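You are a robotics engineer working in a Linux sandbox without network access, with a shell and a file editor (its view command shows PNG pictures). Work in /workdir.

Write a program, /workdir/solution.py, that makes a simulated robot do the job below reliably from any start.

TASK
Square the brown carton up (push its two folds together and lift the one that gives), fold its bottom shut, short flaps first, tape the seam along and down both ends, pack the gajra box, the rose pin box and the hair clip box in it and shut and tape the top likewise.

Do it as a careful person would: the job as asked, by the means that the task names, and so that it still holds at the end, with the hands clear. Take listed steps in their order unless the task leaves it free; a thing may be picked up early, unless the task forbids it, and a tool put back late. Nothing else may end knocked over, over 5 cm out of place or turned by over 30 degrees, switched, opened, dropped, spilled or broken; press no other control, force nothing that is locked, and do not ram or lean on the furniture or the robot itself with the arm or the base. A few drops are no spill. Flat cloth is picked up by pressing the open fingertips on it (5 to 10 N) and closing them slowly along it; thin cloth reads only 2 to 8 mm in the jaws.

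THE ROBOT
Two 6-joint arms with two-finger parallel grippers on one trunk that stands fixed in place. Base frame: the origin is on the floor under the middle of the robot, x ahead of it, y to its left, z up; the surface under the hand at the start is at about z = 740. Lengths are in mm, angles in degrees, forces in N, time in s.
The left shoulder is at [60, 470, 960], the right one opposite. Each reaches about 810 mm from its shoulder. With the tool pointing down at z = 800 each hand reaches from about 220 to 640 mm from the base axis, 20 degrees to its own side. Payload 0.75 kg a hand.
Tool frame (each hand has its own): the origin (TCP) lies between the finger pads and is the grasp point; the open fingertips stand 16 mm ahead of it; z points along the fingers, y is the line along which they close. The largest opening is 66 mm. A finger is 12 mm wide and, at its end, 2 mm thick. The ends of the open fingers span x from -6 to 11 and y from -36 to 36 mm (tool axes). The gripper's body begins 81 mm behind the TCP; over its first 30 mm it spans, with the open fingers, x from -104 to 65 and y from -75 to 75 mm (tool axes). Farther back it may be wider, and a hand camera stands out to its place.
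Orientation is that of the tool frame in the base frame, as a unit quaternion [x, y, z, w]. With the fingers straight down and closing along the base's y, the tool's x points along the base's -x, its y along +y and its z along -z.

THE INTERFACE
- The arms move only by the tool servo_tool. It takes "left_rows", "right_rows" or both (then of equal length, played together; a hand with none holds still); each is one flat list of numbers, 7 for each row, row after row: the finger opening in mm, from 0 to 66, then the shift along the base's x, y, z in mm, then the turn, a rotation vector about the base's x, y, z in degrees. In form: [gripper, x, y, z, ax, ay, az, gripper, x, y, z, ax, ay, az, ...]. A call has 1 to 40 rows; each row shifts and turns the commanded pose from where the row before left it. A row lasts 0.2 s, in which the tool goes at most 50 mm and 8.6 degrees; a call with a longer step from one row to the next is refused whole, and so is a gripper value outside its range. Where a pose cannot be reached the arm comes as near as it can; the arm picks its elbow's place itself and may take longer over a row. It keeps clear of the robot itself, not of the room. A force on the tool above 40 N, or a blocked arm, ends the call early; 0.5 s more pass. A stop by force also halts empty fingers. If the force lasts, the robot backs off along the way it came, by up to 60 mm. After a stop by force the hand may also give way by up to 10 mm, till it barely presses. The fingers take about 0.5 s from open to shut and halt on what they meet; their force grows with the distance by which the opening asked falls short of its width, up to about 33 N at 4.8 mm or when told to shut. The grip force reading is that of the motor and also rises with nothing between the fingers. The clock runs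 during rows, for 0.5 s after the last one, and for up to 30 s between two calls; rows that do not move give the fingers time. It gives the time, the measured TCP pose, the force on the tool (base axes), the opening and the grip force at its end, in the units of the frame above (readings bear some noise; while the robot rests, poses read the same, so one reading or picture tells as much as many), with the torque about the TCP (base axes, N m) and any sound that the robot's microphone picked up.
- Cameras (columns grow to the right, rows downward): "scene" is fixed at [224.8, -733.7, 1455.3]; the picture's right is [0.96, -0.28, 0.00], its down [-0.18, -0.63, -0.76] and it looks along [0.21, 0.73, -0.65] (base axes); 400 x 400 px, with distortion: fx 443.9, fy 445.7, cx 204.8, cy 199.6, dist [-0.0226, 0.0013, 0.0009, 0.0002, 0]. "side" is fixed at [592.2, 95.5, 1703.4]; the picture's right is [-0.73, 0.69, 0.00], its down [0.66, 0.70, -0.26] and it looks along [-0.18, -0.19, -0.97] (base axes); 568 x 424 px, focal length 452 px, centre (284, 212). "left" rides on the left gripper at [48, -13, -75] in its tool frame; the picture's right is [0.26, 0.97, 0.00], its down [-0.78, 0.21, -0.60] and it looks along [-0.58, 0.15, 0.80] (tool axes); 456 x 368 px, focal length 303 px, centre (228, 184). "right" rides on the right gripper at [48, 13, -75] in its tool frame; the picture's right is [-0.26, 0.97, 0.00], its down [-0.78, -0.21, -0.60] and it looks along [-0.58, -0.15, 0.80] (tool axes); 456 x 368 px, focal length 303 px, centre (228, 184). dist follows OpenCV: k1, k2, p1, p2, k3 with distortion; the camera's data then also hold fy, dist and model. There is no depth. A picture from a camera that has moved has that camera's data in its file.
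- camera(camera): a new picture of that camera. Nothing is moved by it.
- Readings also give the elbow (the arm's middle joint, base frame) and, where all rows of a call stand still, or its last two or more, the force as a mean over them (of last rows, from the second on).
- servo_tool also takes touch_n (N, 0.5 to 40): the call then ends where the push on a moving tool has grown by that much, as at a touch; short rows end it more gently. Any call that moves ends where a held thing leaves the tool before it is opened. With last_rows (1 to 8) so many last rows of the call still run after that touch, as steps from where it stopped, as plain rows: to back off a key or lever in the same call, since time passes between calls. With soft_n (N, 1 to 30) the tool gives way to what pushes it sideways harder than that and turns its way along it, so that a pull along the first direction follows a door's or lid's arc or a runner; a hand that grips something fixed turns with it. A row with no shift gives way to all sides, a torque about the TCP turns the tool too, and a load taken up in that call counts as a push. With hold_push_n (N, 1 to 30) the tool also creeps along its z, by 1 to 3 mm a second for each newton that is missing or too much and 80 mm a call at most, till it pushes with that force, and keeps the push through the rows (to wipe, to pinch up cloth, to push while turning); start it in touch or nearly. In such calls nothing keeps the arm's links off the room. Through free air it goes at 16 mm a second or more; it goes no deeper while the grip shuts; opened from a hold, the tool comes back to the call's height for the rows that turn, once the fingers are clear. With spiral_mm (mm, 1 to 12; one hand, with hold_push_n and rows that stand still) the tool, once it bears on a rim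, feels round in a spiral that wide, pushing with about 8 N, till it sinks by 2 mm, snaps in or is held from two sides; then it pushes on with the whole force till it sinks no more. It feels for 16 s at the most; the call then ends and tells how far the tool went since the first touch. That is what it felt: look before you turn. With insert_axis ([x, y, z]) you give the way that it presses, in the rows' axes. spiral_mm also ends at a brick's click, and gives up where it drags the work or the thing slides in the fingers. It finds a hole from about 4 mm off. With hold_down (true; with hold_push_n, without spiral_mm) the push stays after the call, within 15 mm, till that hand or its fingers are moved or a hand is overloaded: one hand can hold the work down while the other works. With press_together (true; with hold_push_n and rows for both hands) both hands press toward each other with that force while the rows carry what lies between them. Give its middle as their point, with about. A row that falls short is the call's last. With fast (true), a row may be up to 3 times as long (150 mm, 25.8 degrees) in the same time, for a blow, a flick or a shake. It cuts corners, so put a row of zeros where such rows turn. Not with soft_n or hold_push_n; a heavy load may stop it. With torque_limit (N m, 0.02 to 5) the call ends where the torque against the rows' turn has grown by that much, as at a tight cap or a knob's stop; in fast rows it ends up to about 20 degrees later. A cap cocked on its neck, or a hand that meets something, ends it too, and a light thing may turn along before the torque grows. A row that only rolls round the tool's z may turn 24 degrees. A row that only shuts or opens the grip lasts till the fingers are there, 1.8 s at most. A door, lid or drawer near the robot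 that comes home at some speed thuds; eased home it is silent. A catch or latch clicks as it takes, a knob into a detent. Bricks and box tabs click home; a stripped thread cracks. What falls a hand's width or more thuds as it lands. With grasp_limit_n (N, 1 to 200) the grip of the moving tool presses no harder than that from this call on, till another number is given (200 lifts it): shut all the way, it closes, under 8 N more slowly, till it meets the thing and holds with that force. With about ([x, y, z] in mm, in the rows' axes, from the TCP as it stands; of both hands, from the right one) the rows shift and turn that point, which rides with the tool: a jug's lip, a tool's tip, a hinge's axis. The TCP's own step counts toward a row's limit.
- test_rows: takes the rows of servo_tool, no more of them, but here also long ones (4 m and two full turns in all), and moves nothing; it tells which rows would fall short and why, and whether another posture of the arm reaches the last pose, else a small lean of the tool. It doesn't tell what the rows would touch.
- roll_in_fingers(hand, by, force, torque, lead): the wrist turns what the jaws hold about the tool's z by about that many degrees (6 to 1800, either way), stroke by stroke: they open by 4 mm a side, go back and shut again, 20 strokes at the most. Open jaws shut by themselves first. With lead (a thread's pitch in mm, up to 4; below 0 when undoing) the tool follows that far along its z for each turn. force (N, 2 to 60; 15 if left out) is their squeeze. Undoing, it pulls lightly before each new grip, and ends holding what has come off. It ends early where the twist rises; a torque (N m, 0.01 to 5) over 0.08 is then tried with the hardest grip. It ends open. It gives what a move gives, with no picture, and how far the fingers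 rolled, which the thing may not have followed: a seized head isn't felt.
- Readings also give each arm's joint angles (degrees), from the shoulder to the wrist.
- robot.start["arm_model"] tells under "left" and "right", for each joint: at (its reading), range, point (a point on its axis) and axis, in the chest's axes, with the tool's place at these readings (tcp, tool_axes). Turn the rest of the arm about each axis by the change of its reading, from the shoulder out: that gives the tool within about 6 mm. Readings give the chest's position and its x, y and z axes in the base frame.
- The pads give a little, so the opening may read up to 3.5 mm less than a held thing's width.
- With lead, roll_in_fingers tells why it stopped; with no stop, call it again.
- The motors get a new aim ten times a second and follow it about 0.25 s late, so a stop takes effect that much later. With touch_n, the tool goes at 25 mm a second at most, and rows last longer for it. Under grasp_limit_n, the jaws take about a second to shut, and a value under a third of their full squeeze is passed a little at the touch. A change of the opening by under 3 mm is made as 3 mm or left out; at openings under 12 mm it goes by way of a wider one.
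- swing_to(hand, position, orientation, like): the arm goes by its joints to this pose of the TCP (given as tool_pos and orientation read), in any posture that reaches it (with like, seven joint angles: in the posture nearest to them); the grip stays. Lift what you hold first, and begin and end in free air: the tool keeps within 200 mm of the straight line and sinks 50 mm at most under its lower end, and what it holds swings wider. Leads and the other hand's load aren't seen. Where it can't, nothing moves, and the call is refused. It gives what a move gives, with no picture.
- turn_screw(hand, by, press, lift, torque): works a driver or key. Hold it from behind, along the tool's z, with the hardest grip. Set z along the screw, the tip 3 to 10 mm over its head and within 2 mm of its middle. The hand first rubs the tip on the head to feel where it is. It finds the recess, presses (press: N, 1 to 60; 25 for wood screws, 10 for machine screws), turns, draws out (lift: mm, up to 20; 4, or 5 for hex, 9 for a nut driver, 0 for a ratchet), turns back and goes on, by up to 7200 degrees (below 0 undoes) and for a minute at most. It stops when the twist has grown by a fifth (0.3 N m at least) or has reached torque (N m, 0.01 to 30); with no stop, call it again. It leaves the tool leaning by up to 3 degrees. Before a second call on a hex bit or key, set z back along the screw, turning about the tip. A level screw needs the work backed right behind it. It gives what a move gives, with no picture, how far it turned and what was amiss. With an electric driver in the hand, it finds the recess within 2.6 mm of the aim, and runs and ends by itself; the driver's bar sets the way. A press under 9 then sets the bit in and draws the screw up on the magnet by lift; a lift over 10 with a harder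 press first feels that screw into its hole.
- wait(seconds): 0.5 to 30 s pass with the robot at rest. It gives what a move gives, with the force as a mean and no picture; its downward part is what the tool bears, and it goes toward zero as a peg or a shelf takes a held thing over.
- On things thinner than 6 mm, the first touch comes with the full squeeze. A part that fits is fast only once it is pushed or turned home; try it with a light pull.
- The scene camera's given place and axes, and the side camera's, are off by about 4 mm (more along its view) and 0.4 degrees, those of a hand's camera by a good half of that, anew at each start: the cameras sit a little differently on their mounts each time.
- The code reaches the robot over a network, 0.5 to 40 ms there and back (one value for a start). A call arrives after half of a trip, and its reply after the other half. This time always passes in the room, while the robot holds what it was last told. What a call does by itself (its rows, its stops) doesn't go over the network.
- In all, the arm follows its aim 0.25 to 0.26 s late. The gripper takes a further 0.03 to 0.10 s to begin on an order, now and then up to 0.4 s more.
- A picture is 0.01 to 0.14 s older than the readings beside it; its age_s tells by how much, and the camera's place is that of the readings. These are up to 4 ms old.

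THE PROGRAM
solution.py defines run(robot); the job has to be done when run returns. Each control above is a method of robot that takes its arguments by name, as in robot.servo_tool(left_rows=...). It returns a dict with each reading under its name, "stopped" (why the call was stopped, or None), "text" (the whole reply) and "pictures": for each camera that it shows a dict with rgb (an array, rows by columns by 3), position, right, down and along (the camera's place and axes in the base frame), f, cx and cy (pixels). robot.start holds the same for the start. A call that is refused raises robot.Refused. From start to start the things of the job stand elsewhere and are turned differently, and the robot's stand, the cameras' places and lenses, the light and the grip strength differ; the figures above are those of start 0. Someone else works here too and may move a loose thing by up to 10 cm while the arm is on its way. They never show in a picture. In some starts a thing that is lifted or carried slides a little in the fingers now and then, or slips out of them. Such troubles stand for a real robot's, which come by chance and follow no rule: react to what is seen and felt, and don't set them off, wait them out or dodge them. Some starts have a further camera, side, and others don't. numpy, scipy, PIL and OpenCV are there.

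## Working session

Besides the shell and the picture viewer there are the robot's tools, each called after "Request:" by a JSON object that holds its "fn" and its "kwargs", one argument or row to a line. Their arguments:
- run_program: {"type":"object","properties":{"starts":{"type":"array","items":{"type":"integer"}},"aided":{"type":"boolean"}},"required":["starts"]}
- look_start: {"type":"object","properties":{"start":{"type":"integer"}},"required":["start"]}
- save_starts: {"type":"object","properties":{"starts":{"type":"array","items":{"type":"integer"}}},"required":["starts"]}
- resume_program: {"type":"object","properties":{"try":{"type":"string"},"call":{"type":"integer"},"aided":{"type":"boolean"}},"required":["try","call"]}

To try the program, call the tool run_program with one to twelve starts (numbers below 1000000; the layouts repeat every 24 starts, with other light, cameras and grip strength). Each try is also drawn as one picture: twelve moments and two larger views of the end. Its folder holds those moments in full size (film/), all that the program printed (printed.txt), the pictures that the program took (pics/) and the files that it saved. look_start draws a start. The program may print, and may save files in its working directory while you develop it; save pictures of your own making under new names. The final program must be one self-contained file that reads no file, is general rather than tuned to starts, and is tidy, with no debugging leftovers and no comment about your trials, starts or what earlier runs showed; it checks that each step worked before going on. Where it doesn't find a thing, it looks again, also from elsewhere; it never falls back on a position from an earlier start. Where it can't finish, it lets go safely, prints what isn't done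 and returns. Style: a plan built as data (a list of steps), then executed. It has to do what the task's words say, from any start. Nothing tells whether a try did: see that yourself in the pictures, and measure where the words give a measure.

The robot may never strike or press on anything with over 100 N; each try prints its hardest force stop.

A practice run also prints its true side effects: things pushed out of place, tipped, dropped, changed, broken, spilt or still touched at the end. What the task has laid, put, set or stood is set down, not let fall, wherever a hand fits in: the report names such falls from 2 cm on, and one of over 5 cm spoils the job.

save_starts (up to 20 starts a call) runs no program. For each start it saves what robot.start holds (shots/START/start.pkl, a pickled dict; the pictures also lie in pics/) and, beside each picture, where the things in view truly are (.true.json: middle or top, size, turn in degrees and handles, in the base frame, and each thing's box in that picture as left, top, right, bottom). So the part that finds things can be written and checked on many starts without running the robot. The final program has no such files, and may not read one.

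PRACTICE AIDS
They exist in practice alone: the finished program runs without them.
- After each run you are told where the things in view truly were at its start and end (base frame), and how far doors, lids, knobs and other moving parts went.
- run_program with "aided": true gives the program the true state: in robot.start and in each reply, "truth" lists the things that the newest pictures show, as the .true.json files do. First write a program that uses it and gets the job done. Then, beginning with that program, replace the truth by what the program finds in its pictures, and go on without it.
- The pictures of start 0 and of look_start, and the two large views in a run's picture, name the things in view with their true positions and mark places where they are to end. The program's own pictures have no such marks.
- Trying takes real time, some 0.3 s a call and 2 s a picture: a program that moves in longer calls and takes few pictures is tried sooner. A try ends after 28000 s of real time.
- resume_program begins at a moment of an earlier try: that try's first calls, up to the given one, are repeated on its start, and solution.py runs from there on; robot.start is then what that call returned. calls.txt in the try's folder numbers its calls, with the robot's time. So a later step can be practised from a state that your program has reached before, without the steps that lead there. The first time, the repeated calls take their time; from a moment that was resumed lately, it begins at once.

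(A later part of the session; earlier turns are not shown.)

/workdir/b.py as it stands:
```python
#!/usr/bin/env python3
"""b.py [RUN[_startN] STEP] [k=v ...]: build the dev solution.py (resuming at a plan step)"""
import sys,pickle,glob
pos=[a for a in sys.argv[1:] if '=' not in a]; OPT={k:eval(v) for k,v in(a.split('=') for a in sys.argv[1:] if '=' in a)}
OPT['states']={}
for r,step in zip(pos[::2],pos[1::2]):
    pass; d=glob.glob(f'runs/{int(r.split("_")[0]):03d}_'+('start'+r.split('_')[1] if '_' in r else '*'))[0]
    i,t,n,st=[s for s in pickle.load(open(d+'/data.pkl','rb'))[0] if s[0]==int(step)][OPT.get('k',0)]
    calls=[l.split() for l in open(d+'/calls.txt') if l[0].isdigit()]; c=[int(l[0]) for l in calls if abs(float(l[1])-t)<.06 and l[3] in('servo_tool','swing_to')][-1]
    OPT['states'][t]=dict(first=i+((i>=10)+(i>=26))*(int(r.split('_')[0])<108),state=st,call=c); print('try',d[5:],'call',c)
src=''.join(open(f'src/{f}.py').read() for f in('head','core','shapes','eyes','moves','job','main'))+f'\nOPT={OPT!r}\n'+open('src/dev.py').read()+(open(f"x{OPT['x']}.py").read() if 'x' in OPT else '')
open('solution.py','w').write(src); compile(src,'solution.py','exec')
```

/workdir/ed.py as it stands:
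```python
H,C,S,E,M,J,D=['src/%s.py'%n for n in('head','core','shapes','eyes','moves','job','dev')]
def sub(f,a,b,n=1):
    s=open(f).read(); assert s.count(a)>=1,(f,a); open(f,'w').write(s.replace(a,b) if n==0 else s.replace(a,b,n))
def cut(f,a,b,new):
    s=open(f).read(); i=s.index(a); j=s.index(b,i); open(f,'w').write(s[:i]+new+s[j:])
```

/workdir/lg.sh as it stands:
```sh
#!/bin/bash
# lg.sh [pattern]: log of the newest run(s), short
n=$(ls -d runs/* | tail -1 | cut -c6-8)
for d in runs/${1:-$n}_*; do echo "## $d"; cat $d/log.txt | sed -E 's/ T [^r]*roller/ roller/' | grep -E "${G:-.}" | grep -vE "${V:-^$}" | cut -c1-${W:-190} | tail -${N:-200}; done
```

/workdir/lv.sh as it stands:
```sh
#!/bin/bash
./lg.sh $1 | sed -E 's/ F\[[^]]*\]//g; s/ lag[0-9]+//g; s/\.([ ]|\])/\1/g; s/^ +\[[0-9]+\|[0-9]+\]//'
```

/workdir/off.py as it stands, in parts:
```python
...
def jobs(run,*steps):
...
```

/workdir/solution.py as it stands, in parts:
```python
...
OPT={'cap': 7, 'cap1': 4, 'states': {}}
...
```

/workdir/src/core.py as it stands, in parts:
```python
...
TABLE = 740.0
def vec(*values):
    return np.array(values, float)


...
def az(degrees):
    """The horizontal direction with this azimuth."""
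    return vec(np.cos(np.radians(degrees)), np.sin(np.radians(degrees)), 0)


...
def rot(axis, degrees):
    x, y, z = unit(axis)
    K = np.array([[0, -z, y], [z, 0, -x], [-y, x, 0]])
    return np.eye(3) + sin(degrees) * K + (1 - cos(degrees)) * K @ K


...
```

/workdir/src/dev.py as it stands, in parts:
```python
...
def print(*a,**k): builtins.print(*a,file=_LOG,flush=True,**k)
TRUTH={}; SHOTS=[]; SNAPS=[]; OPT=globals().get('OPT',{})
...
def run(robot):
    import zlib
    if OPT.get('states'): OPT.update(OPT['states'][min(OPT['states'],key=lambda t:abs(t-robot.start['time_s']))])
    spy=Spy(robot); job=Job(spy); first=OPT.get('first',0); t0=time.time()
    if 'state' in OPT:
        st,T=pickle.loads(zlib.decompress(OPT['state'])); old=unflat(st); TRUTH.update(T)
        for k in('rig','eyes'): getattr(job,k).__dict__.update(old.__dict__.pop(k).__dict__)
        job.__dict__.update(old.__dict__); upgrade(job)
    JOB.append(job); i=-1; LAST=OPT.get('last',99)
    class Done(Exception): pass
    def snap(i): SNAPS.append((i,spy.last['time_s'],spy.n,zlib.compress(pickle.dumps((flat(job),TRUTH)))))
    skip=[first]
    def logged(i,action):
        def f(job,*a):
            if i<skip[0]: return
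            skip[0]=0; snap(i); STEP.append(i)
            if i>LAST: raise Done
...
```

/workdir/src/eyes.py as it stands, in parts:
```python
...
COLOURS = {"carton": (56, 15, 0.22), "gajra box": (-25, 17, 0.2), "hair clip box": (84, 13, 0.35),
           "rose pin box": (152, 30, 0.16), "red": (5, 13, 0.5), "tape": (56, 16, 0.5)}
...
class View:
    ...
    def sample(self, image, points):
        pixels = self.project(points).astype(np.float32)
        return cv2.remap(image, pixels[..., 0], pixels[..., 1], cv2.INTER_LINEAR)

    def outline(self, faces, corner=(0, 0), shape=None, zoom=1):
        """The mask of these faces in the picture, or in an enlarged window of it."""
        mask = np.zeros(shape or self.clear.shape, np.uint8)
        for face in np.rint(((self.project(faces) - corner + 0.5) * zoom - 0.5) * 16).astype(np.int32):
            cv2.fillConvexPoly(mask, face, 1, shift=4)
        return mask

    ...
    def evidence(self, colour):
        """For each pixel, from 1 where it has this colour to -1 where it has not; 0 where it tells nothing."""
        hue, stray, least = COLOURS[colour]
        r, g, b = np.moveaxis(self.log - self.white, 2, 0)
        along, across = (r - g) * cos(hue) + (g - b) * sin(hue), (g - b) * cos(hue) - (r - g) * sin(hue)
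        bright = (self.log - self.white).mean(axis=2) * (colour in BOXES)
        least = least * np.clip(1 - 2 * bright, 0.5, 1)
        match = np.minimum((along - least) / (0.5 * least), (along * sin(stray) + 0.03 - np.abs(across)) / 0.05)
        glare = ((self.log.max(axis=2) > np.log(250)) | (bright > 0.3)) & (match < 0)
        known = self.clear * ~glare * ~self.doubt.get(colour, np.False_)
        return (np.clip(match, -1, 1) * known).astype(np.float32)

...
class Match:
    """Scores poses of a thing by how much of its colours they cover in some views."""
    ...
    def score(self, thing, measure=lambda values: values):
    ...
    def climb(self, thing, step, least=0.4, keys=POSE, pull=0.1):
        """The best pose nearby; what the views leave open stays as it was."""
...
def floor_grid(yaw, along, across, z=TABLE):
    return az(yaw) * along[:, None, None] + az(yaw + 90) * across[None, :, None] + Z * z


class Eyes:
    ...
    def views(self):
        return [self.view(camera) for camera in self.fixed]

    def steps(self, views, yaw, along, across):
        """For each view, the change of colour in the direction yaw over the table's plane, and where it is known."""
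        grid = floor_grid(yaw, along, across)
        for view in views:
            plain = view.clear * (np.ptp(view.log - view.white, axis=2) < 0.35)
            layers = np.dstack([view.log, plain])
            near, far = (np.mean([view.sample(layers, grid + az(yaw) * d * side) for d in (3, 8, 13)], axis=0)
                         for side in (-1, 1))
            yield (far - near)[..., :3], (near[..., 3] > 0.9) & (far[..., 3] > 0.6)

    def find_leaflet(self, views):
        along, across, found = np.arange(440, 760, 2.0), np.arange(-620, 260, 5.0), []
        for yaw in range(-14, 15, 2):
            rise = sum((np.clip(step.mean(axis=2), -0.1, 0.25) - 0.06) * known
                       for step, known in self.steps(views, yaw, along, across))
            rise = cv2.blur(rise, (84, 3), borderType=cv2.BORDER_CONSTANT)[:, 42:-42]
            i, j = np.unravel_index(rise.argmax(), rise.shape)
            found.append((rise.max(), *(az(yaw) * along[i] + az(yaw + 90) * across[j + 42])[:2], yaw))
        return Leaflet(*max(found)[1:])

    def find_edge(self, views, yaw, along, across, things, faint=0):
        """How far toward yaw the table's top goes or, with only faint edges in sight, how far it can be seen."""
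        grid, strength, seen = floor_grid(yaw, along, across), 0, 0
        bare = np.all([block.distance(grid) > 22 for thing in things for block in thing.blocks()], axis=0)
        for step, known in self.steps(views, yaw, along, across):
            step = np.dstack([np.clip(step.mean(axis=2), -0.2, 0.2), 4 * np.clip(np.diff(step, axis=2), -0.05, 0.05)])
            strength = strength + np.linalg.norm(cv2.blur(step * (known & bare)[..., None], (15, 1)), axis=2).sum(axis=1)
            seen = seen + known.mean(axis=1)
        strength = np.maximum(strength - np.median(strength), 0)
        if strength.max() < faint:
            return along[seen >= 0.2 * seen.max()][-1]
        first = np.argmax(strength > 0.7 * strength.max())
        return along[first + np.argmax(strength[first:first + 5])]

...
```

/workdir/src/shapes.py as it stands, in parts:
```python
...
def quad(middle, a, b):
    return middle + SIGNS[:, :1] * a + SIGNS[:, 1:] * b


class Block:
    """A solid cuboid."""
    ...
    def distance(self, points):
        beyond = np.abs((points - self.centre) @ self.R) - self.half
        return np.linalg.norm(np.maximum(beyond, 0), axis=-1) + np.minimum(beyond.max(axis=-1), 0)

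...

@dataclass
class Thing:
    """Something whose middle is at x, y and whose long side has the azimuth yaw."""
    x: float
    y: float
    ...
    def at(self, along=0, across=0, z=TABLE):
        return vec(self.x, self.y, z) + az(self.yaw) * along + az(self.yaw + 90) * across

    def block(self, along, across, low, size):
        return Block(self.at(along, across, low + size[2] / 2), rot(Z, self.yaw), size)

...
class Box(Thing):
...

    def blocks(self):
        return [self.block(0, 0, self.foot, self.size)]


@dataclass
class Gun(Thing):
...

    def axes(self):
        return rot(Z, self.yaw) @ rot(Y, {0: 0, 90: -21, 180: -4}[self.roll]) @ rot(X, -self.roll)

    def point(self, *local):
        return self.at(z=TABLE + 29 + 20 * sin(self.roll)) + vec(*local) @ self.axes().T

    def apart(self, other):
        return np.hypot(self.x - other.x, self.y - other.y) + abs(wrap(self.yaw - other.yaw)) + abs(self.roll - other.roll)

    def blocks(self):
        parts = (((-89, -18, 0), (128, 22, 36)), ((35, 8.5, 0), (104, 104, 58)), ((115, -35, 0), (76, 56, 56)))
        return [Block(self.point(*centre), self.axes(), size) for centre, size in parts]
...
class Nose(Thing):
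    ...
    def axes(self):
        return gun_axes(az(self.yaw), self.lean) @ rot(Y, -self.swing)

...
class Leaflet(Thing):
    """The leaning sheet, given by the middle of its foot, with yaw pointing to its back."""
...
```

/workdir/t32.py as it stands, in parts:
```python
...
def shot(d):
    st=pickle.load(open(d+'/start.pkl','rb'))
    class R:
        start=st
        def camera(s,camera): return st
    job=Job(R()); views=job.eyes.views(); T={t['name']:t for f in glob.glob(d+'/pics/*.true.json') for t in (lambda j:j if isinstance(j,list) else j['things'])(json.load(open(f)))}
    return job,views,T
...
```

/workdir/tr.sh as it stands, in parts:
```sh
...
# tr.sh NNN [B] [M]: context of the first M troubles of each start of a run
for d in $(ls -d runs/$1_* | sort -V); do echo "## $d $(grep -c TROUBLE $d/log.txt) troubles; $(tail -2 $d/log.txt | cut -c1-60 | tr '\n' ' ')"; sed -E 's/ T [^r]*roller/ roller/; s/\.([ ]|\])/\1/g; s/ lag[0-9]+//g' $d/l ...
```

View /workdir/m.png

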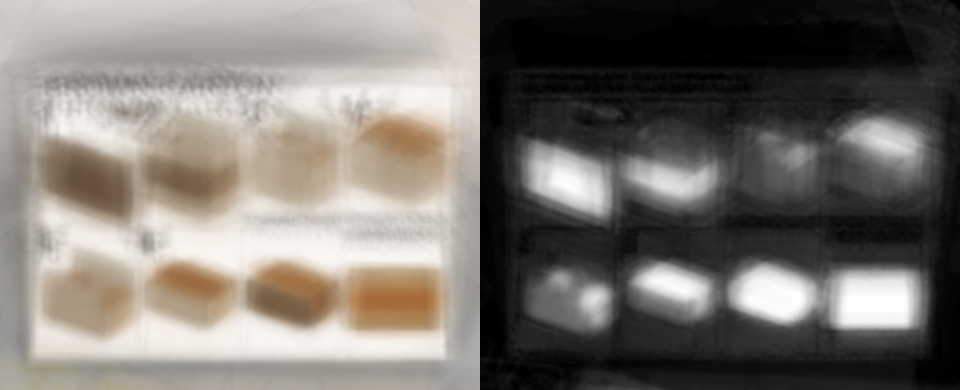

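```bash
cd /workdir && cat > e55.py <<'EOF'
from ed import *
sub(S,'''    def blocks(self):
        R = rot(Z, self.yaw) @ rot(Y, 36)
        return [Block(self.at() + R @ vec(60, 0, 164), R, (120, 420, 328))]
''','''    def axes(self):
        return rot(Z, self.yaw) @ rot(Y, 36)

    def blocks(self):
        return [Block(self.at() + self.axes() @ vec(60, 0, 164), self.axes(), (120, 420, 328))]

    def patches(self, eye):
        drawings = [quad(vec(0, y, z), Y * 40, Z * 32) for y, z in product((-153, -51, 51, 153), (64, 188))]
        return [(colour, self.at() + np.array(faces) @ self.axes().T)
                for colour, faces in (("print", drawings), ("paper", [quad(Z * 147, Y * 210, Z * 147)]))]
''')
sub(E,'''        hue, stray, least = COLOURS[colour]
''','''        if colour in ("paper", "print"):
            paper = np.clip(((self.log - self.white).min(axis=2) - 0.14) / 0.08, -1, 1) * self.clear
            return paper if colour == "paper" else -2 * paper
        hue, stray, least = COLOURS[colour]
''')
cut(E,'''    def steps(self, views, yaw, along, across):''','''        strength = np.maximum(strength''','''    def find_leaflet(self, views):
        match = Match(views, Leaflet(610, -170, 0), 250)
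        guesses = sorted((Leaflet(x, y, 0) for x, y in product(range(470, 760, 18), range(-380, 50, 18))), key=match.score)
        return max((match.climb(guess, 8, 1) for guess in guesses[-4:]), key=match.score)

    def find_edge(self, views, yaw, along, across, things, faint=0):
        """How far toward yaw the table's top goes or, with only faint edges in sight, how far it can be seen."""
        grid, strength, seen = floor_grid(yaw, along, across), 0, 0
        bare = np.all([block.distance(grid) > 22 for thing in things for block in thing.blocks()], axis=0)
        for view in views:
            layers = np.dstack([view.log, view.clear * (np.ptp(view.log - view.white, axis=2) < 0.35)])
            near, far = (np.mean([view.sample(layers, grid + az(yaw) * d * side) for d in (3, 8, 13)], axis=0)
                         for side in (-1, 1))
            step, known = (far - near)[..., :3], (near[..., 3] > 0.9) & (far[..., 3] > 0.6)
            step = np.dstack([np.clip(step.mean(axis=2), -0.2, 0.2), 4 * np.clip(np.diff(step, axis=2), -0.05, 0.05)])
            strength = strength + np.linalg.norm(cv2.blur(step * (known & bare)[..., None], (15, 1)), axis=2).sum(axis=1)
            seen = seen + known.mean(axis=1)
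''')
EOF
python3 e55.py; cat > t33.py <<'EOF'
exec(open('t32.py').read())
import time
from multiprocessing import Pool
def one(d):
    if d[0]=='s': job,v,T=shot(d)
    else:
        try: tag,job,feed=next(jobs(d[5:],0))
        except (StopIteration,FileNotFoundError): return
        v=job.eyes.views(); T=TRUTH
    t=T.get('carton leaflet')
    if not t: return
    foot=vec(*t['centre'][:2],TABLE)-az(t['yaw']+90)*95; o=[]
    for vs in(v,v[1:]):
        t0=time.time(); l=job.eyes.find_leaflet(vs); o+=[l.x-foot[0],l.y-foot[1],l.yaw-t['yaw']-90]
    return d,vec(*o),time.time()-t0
if __name__=='__main__':
    rs=[r for r in Pool(2).map(one,sorted(glob.glob('shots/*'))+glob.glob('runs/11[2-9]*')+glob.glob('runs/10[2689]*')) if r]
    E=np.array([r[1] for r in rs]); print(len(rs),np.median(E,axis=0),np.median(abs(E),axis=0),rs[0][2])
    for r in rs:
        if abs(r[1]).max()>18: print(*r[:2])
EOF
OMP_NUM_THREADS=1 python3 t33.py
```

```text
33 [-2. -1.  0.  4. -2. -1.] [ 4.  5.  1.  9. 18.  1.] 0.37107396125793457
shots/1 [  -4.    1.   -1. -208.  179.   -3.]
shots/110053 [   3.  -11.    0.   15. -120.   -5.]
shots/130055 [-0. -4.  1. 11. 75. -3.]
shots/14 [ 1.  9.  1. 13. 26.  3.]
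shots/140056 [  2.  -7.   0.  25. -18.   0.]
shots/190061 [   7.    7.    0. -187.  128.  -20.]
shots/2 [-4. -6.  0. 14. 83. -2.]
shots/3 [  5.   5.  -1.   6. -82.   0.]
shots/33 [ -6.  -6.   1.  63. 146.  -1.]
shots/38 [161.  47.  -5.  31.  -6.  -5.]
shots/39 [-7. 13.  2.  3. 19.  3.]
shots/5 [  9.   4.   0.   8. -28.  -2.]
shots/61049 [  1.  -9.  -1.  -2. -18.  -1.]
shots/7 [  4. -11.   2.   7. -25.   0.]
runs/112_start33 [ -6.  -6.   1.  77. 144.   1.]
runs/102_start7 [  4. -11.   1.   4. -22.  -1.]
runs/102_start14 [   9. -103.   -1.  205.   29.    7.]
runs/106_start14 [   9. -103.   -1.  209.   32.    7.]
```

```bash
cd /workdir && cat > t34.py <<'EOF'
exec(open('t32.py').read())
rows=[]
for d in sys.argv[1:]:
    if d[0]=='s': job,v,T=shot(d)
    else: tag,job,feed=next(jobs(d,0)); v=job.eyes.views(); T=TRUTH
    t=T.get('carton leaflet'); foot=vec(*t['centre'][:2],TABLE)-az(t['yaw']+90)*95; L=Leaflet(*foot[:2],t['yaw']+90); ims=[]
    for w in v:
        e=w.evidence('paper'); im=np.dstack([np.uint8(127+127*e)]*3); l=job.eyes.find_leaflet([w]); m=Match([w],L,250); print(d,w.camera,round(m.score(m.climb(L,4))),round(m.score(l)))
        for x,col in((L,(0,255,0)),(l,(255,0,0))):
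            c,_=cv2.findContours(w.outline(x.patches(0)[1][1]),0,1); cv2.drawContours(im,c,-1,col,2)
        ims+=[cv2.resize(i,(400,320)) for i in(w.lens['rgb'],im)]
    rows.append(np.hstack(ims))
cv2.imwrite('m.png',np.vstack(rows)[...,::-1])
EOF
python3 t34.py 102_start14 112_start33 shots/38
```

```text
102_start14 side 107451 93250
102_start14 scene 1685 22931
112_start33 side 93397 93506
112_start33 scene 53018 51194
shots/38 side 68966 83593
shots/38 scene 36325 37453
```

View /workdir/m.png

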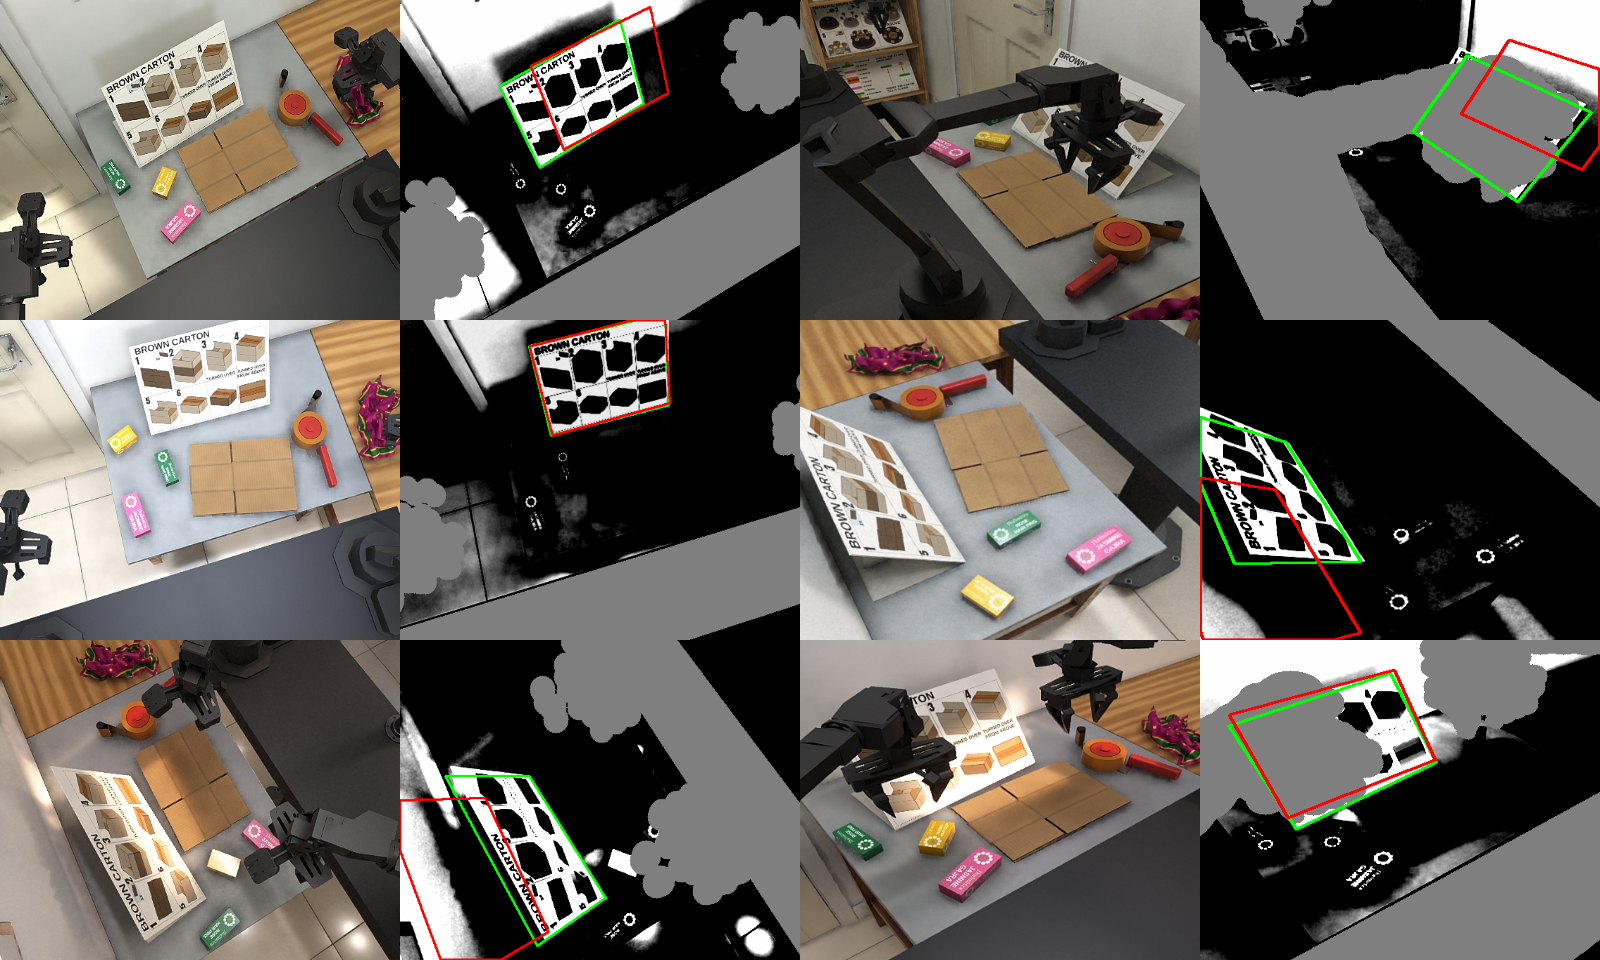

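```bash
cd /workdir && cat > e56.py <<'EOF'
from ed import *
cut(S,'''    def patches(self, eye):
        drawings =''','''

@dataclass
class Carton''','''    @staticmethod
    def is_blank(across, up):
        """Whether the sheet shows bare paper at these places, and none of its eight drawings."""
        drawn = (np.abs(np.abs(np.abs(across) - 102) - 51) < 40) & (np.abs(np.abs(up - 126) - 62) < 32)
        return (np.abs(across) < 210) & (up > 0) & ~drawn
''')
sub(E,'''        if colour in ("paper", "print"):
            paper = np.clip(((self.log - self.white).min(axis=2) - 0.14) / 0.08, -1, 1) * self.clear
            return paper if colour == "paper" else -2 * paper
''','')
cut(E,'''    def find_leaflet(self, views):''','''    def find_edge''','''    def find_leaflet(self, views):
        """Finds the pattern of its paper, which is brighter than the table."""
        along, across, up = np.arange(470, 760, 3.0), np.arange(-620, 280, 8.0), np.arange(-30, 296, 12.0)
        blank = np.float32(Leaflet.is_blank(np.arange(-30, 31) * 8, up[:, None]))
        papers = [np.clip(((view.log - view.white).min(axis=2) - 0.14) / 0.08, -1, 1) * view.clear for view in views]
        found = []
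        for yaw in range(-12, 13, 2):
            grid, slope = floor_grid(yaw, along, across), Leaflet(0, 0, yaw).axes()[:, 2]
            score = sum(cv2.matchTemplate(view.sample(paper, grid + slope * height), row[None], cv2.TM_CCORR)
                        for height, row in zip(up, blank - blank.mean()) for view, paper in zip(views, papers))
            i, j = np.unravel_index(score.argmax(), score.shape)
            found.append((score.max(), *grid[i, j + 30, :2], yaw))
        return Leaflet(*max(found)[1:])

''')
EOF
python3 e56.py; OMP_NUM_THREADS=1 python3 t33.py
```

```text
33 [-2. -2.  0. -1. -7.  0.] [ 3.  3.  0.  6. 13.  1.] 0.4105222225189209
shots/110053 [   1.  -12.   -1.   10. -124.   -1.]
shots/130055 [  4.  -6.   1.   4. -29.  -1.]
shots/14 [ 1. 12.  1.  6. 20.  1.]
shots/140056 [   4.   -8.    0.    8. -109.   -2.]
shots/160058 [ -2.  -3.   0.   2. -19.   0.]
shots/190061 [   3.   10.    0. -190.   42.   -4.]
shots/38 [  -6.    1.   -1.   11. -108.    1.]
shots/39 [ -5. -11.   0.  -2.  19.   2.]
shots/5 [  6.   2.   0.   5. -21.  -2.]
shots/7 [  0.  -8.   0.   2. -24.   0.]
runs/102_start7 [ -3.  -8.   0.   2. -24.   0.]
runs/102_start14 [ -3.   1.  -1. 213. 145.   7.]
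runs/106_start14 [ -3.   1.  -1. 210. 144.   7.]
```

```bash
cd /workdir && python3 - <<'EOF'
from ed import *
sub('b.py',"if s[0]==int(step)][OPT.get('k',0)]","if s[0]==int(step.split('.')[0])][int((step+'.0').split('.')[1])]")
sub(D,"LAST=OPT.get('last',99)","LAST=OPT.get('last',first+OPT.get('n',99)-1)")
EOF
./b.py 112_25 31.1 112_29 10.1 112_27 27.2 n=1 all=1
```

```text
try 112_start25 call 637
try 112_start29 call 215
try 112_start27 call 573
```

Request:
{"fn": "resume_program", "kwargs": {
  "try": "112_start29",
  "call": 215,
  "aided": true
}}

```text
start 29: the program ran to its end; ended at 701 s after 47 calls; force stops 3, the hardest at 44 N; side effects: tape gun is still touched; picture: runs/113_start29/film.png
truly, at the start (base frame, mm): brown carton middle [443.0, -216.0, 742.0], turned -90.0 degrees; gajra box middle [353.0, 4.0, 758.0], turned -86.0 degrees; brown carton inside top [403.0, -216.0, 813.0], turned -90.0 degrees; rose pin box middle [453.0, 4.0, 755.0], turned -95.0 degrees; hair clip box middle [595.0, -95.0, 757.0], turned 84.0 degrees; brown carton back bottom flap middle [362.0, -356.0, 751.0], turned to 0.0 degrees (shut 90.0, open 0.0); brown carton right bottom flap middle [366.0, -386.0, 744.0], turned to -0.0 degrees (shut 90.0, open 0.0); brown carton back wall middle [443.0, -356.0, 751.0], turned to 178.0 degrees (shut 90.0, open 0.0); brown carton right wall middle [443.0, -386.0, 744.0], turned to 2.0 degrees (shut 90.0, open 0.0); brown carton front bottom flap middle [362.0, -216.0, 742.0], turned to 0.0 degrees (shut 90.0, open 0.0); brown carton back top flap middle [524.0, -356.0, 751.0], turned to 0.0 degrees (shut 90.0, open 0.0); brown carton left bottom flap middle [366.0, -186.0, 748.0],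 turned to 0.0 degrees (shut 90.0, open 0.0); brown carton right top flap middle [520.0, -386.0, 744.0], turned to -0.0 degrees (shut 90.0, open 0.0); brown carton left wall middle [443.0, -186.0, 748.0], turned to 2.0 degrees (shut 90.0, open 0.0); brown carton front top flap middle [524.0, -216.0, 742.0], turned to 0.0 degrees (shut 90.0, open 0.0); red tape gun middle [462.0, -587.0, 769.0], turned 2.0 degrees
truly, at the end (base frame, mm): brown carton middle [353.0, -142.0, 856.0], turned -16.0 degrees; gajra box middle [323.0, 87.0, 758.0], turned 179.0 degrees; brown carton inside top [373.0, -73.0, 896.0], turned -16.0 degrees; rose pin box middle [456.0, 85.0, 755.0], turned -1.0 degrees; hair clip box middle [578.0, 25.0, 757.0], turned 85.0 degrees; red tape gun middle [449.0, -652.0, 768.0], turned 138.0 degrees; silk kerchief middle [462.0, -794.0, 765.0], its own corners [[354.0, -811.0, 803.0], [375.0, -695.0, 740.0], [602.0, -838.0, 748.0], [513.0, -917.0, 776.0]], 26% lying open; brown carton back bottom flap middle [387.0, -31.0, 924.0], turned to 53.0 degrees (shut 90.0, open 0.0)
truly, parts that move: brown carton back bottom flap turns from 90 (shut) to 0 (open) degrees: 0 at the start, -2.6 to 90.3 on the way, 53 at the end; brown carton right bottom flap turns from 90 (shut) to 0 (open) degrees: -0 at the start, -0 to 134.3 on the way, 87.6 at the end; brown carton back wall turns from 90 (shut) to 0 (open) degrees: 178 at the start, 45 to 178 on the way, 90.9 at the end; brown carton right wall turns from 90 (shut) to 0 (open) degrees: 2 at the start, 2 to 135 on the way, 89.1 at the end; brown carton front bottom flap turns from 90 (shut) to 0 (open) degrees: 0 at the start, 0 to 90.4 on the way, 52.8 at the end; brown carton back top flap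 turns from 90 (shut) to 0 (open) degrees: 0 at the start, 0 to 3.9 on the way, 1 at the end; brown carton left bottom flap turns from 90 (shut) to 0 (open) degrees: 0 at the start, 0 to 134 on the way, 87.6 at the end; brown carton right top flap turns from 90 (shut) to 0 (open) degrees: -0 at the start, -0 to -0 on the way, -0 at the end
```

Request:
{"fn": "resume_program", "kwargs": {
  "try": "112_start27",
  "call": 573,
  "aided": true
}}

```text
start 27: the program ran to its end; ended at 1404 s after 4 calls; force stops 0; side effects: none; picture: runs/114_start27/film.png
truly, at the start (base frame, mm): brown carton middle [445.0, -131.0, 742.0], turned -96.0 degrees; gajra box middle [299.0, 128.0, 758.0], turned -166.0 degrees; brown carton inside top [406.0, -126.0, 813.0], turned -96.0 degrees; rose pin box middle [430.0, 150.0, 755.0], turned -90.0 degrees; hair clip box middle [459.0, 25.0, 757.0], turned -9.0 degrees; brown carton back bottom flap middle [350.0, -261.0, 751.0], turned to 0.0 degrees (shut 90.0, open 0.0); brown carton back wall middle [430.0, -270.0, 751.0], turned to 178.0 degrees (shut 90.0, open 0.0); brown carton right bottom flap middle [350.0, -291.0, 744.0], turned to -0.0 degrees (shut 90.0, open 0.0); brown carton right wall middle [427.0, -300.0, 744.0], turned to 2.0 degrees (shut 90.0, open 0.0); brown carton front bottom flap middle [364.0, -122.0, 742.0], turned to 0.0 degrees (shut 90.0, open 0.0); brown carton left bottom flap middle [371.0, -92.0, 748.0], turned to 0.0 degrees (shut 90.0, open 0.0); brown carton left wall middle [448.0, -101.0, 748.0], turned to 2.0 degrees (shut 90.0, open 0.0); brown carton back top flap middle [511.0, -278.0, 751.0], turned to 0.0 degrees (shut 90.0, open 0.0); brown carton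 right top flap middle [504.0, -308.0, 744.0], turned to -0.0 degrees (shut 90.0, open 0.0); brown carton front top flap middle [526.0, -139.0, 742.0], turned to 0.0 degrees (shut 90.0, open 0.0); brown carton left top flap middle [525.0, -109.0, 748.0], turned to 0.0 degrees (shut 90.0, open 0.0)
truly, at the end (base frame, mm): brown carton middle [391.0, -110.0, 787.0], turned 171.0 degrees; gajra box middle [468.0, -53.0, 773.0], turned 86.0 degrees; brown carton inside top [402.0, -40.0, 748.0], turned 171.0 degrees; rose pin box middle [403.0, -31.0, 758.0], turned -98.0 degrees
truly, parts that move: brown carton back bottom flap turns from 90 (shut) to 0 (open) degrees: 0 at the start, -0.5 to 90.4 on the way, 90 at the end; brown carton back wall turns from 90 (shut) to 0 (open) degrees: 178 at the start, 45 to 178 on the way, 90.8 at the end; brown carton right bottom flap turns from 90 (shut) to 0 (open) degrees: -0 at the start, -0 to 138.1 on the way, 89.7 at the end; brown carton right wall turns from 90 (shut) to 0 (open) degrees: 2 at the start, 2 to 135 on the way, 89.2 at the end; brown carton front bottom flap turns from 90 (shut) to 0 (open) degrees: 0 at the start, 0 to 90.4 on the way, 90 at the end; brown carton left bottom flap turns from 90 (shut) to 0 (open) degrees: 0 at the start, 0 to 138.3 on the way, 89.7 at the end; brown carton left wall turns from 90 (shut) to 0 (open) degrees: 2 at the start, 2 to 135 on the way, 89.2 at the end; brown carton back top flap turns from 90 (shut) to 0 (open) degrees: 0 at the start, -111.3 to 90.3 on the way, 44.8 at the end
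```

```bash
cd /workdir; for n in 113 114; do W=150 ./lv.sh $n | sed -E 's/ roller.*//'; done
```

```text
## runs/113_start29
== 10 fetch_gun  [563|217]
  gun red t 409,-636,134 err -6,2,-1
   STOPPED stopped in row 11 (right hand): the force on the tool passed its limit at 44 N (the readings are from after th
!! TROUBLE ['fetch_gun:1689', 'handle_gun:1648', 'must:1020']
 R[444 -691 793] e[0 0 0] g60
Trying to shut and tape the bottom: stopped in row 11 (right hand): the force on the tool passed its limit at 44 N (the readings are from after the st
== 10 fetch_gun  [656|243]
  gun red t 418,-640,136 err -7,2,-1
   STOPPED stopped in row 12 (right hand): the force on the tool passed its limit at 40 N (the readings are from after th
!! TROUBLE ['fetch_gun:1689', 'handle_gun:1648', 'must:1020']
 R[458 -694 793] e[0 0 0] g60
Trying to shut and tape the bottom: stopped in row 12 (right hand): the force on the tool passed its limit at 40 N (the readings are from after the st
== 10 fetch_gun  [686|255]
  gun red t 430,-645,136 err -6,3,-2
   STOPPED stopped in row 12 (right hand): the force on the tool passed its limit at 41 N (the readings are from after th
!! TROUBLE ['fetch_gun:1689', 'handle_gun:1648', 'must:1020']
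 R[470 -701 793] e[0 0 0] g60
!! FAILED RuntimeError('stopped in row 12 (right hand): the force on the tool passed its limit at 41 N (the readings are from after the stop)') ['run:
[701|262] R[470 -701 793] e[0 0 0] g60
real 253s
## runs/114_start27
== 27 fetch_gun  [1404|575] R[323 -476 1232] e[77 150 187] g66
  gun red t 577,-420,118 err 72,148,-3
== PAUSE [1404|577] R[323 -476 1232] e[77 150 187] g66
real 8s
```

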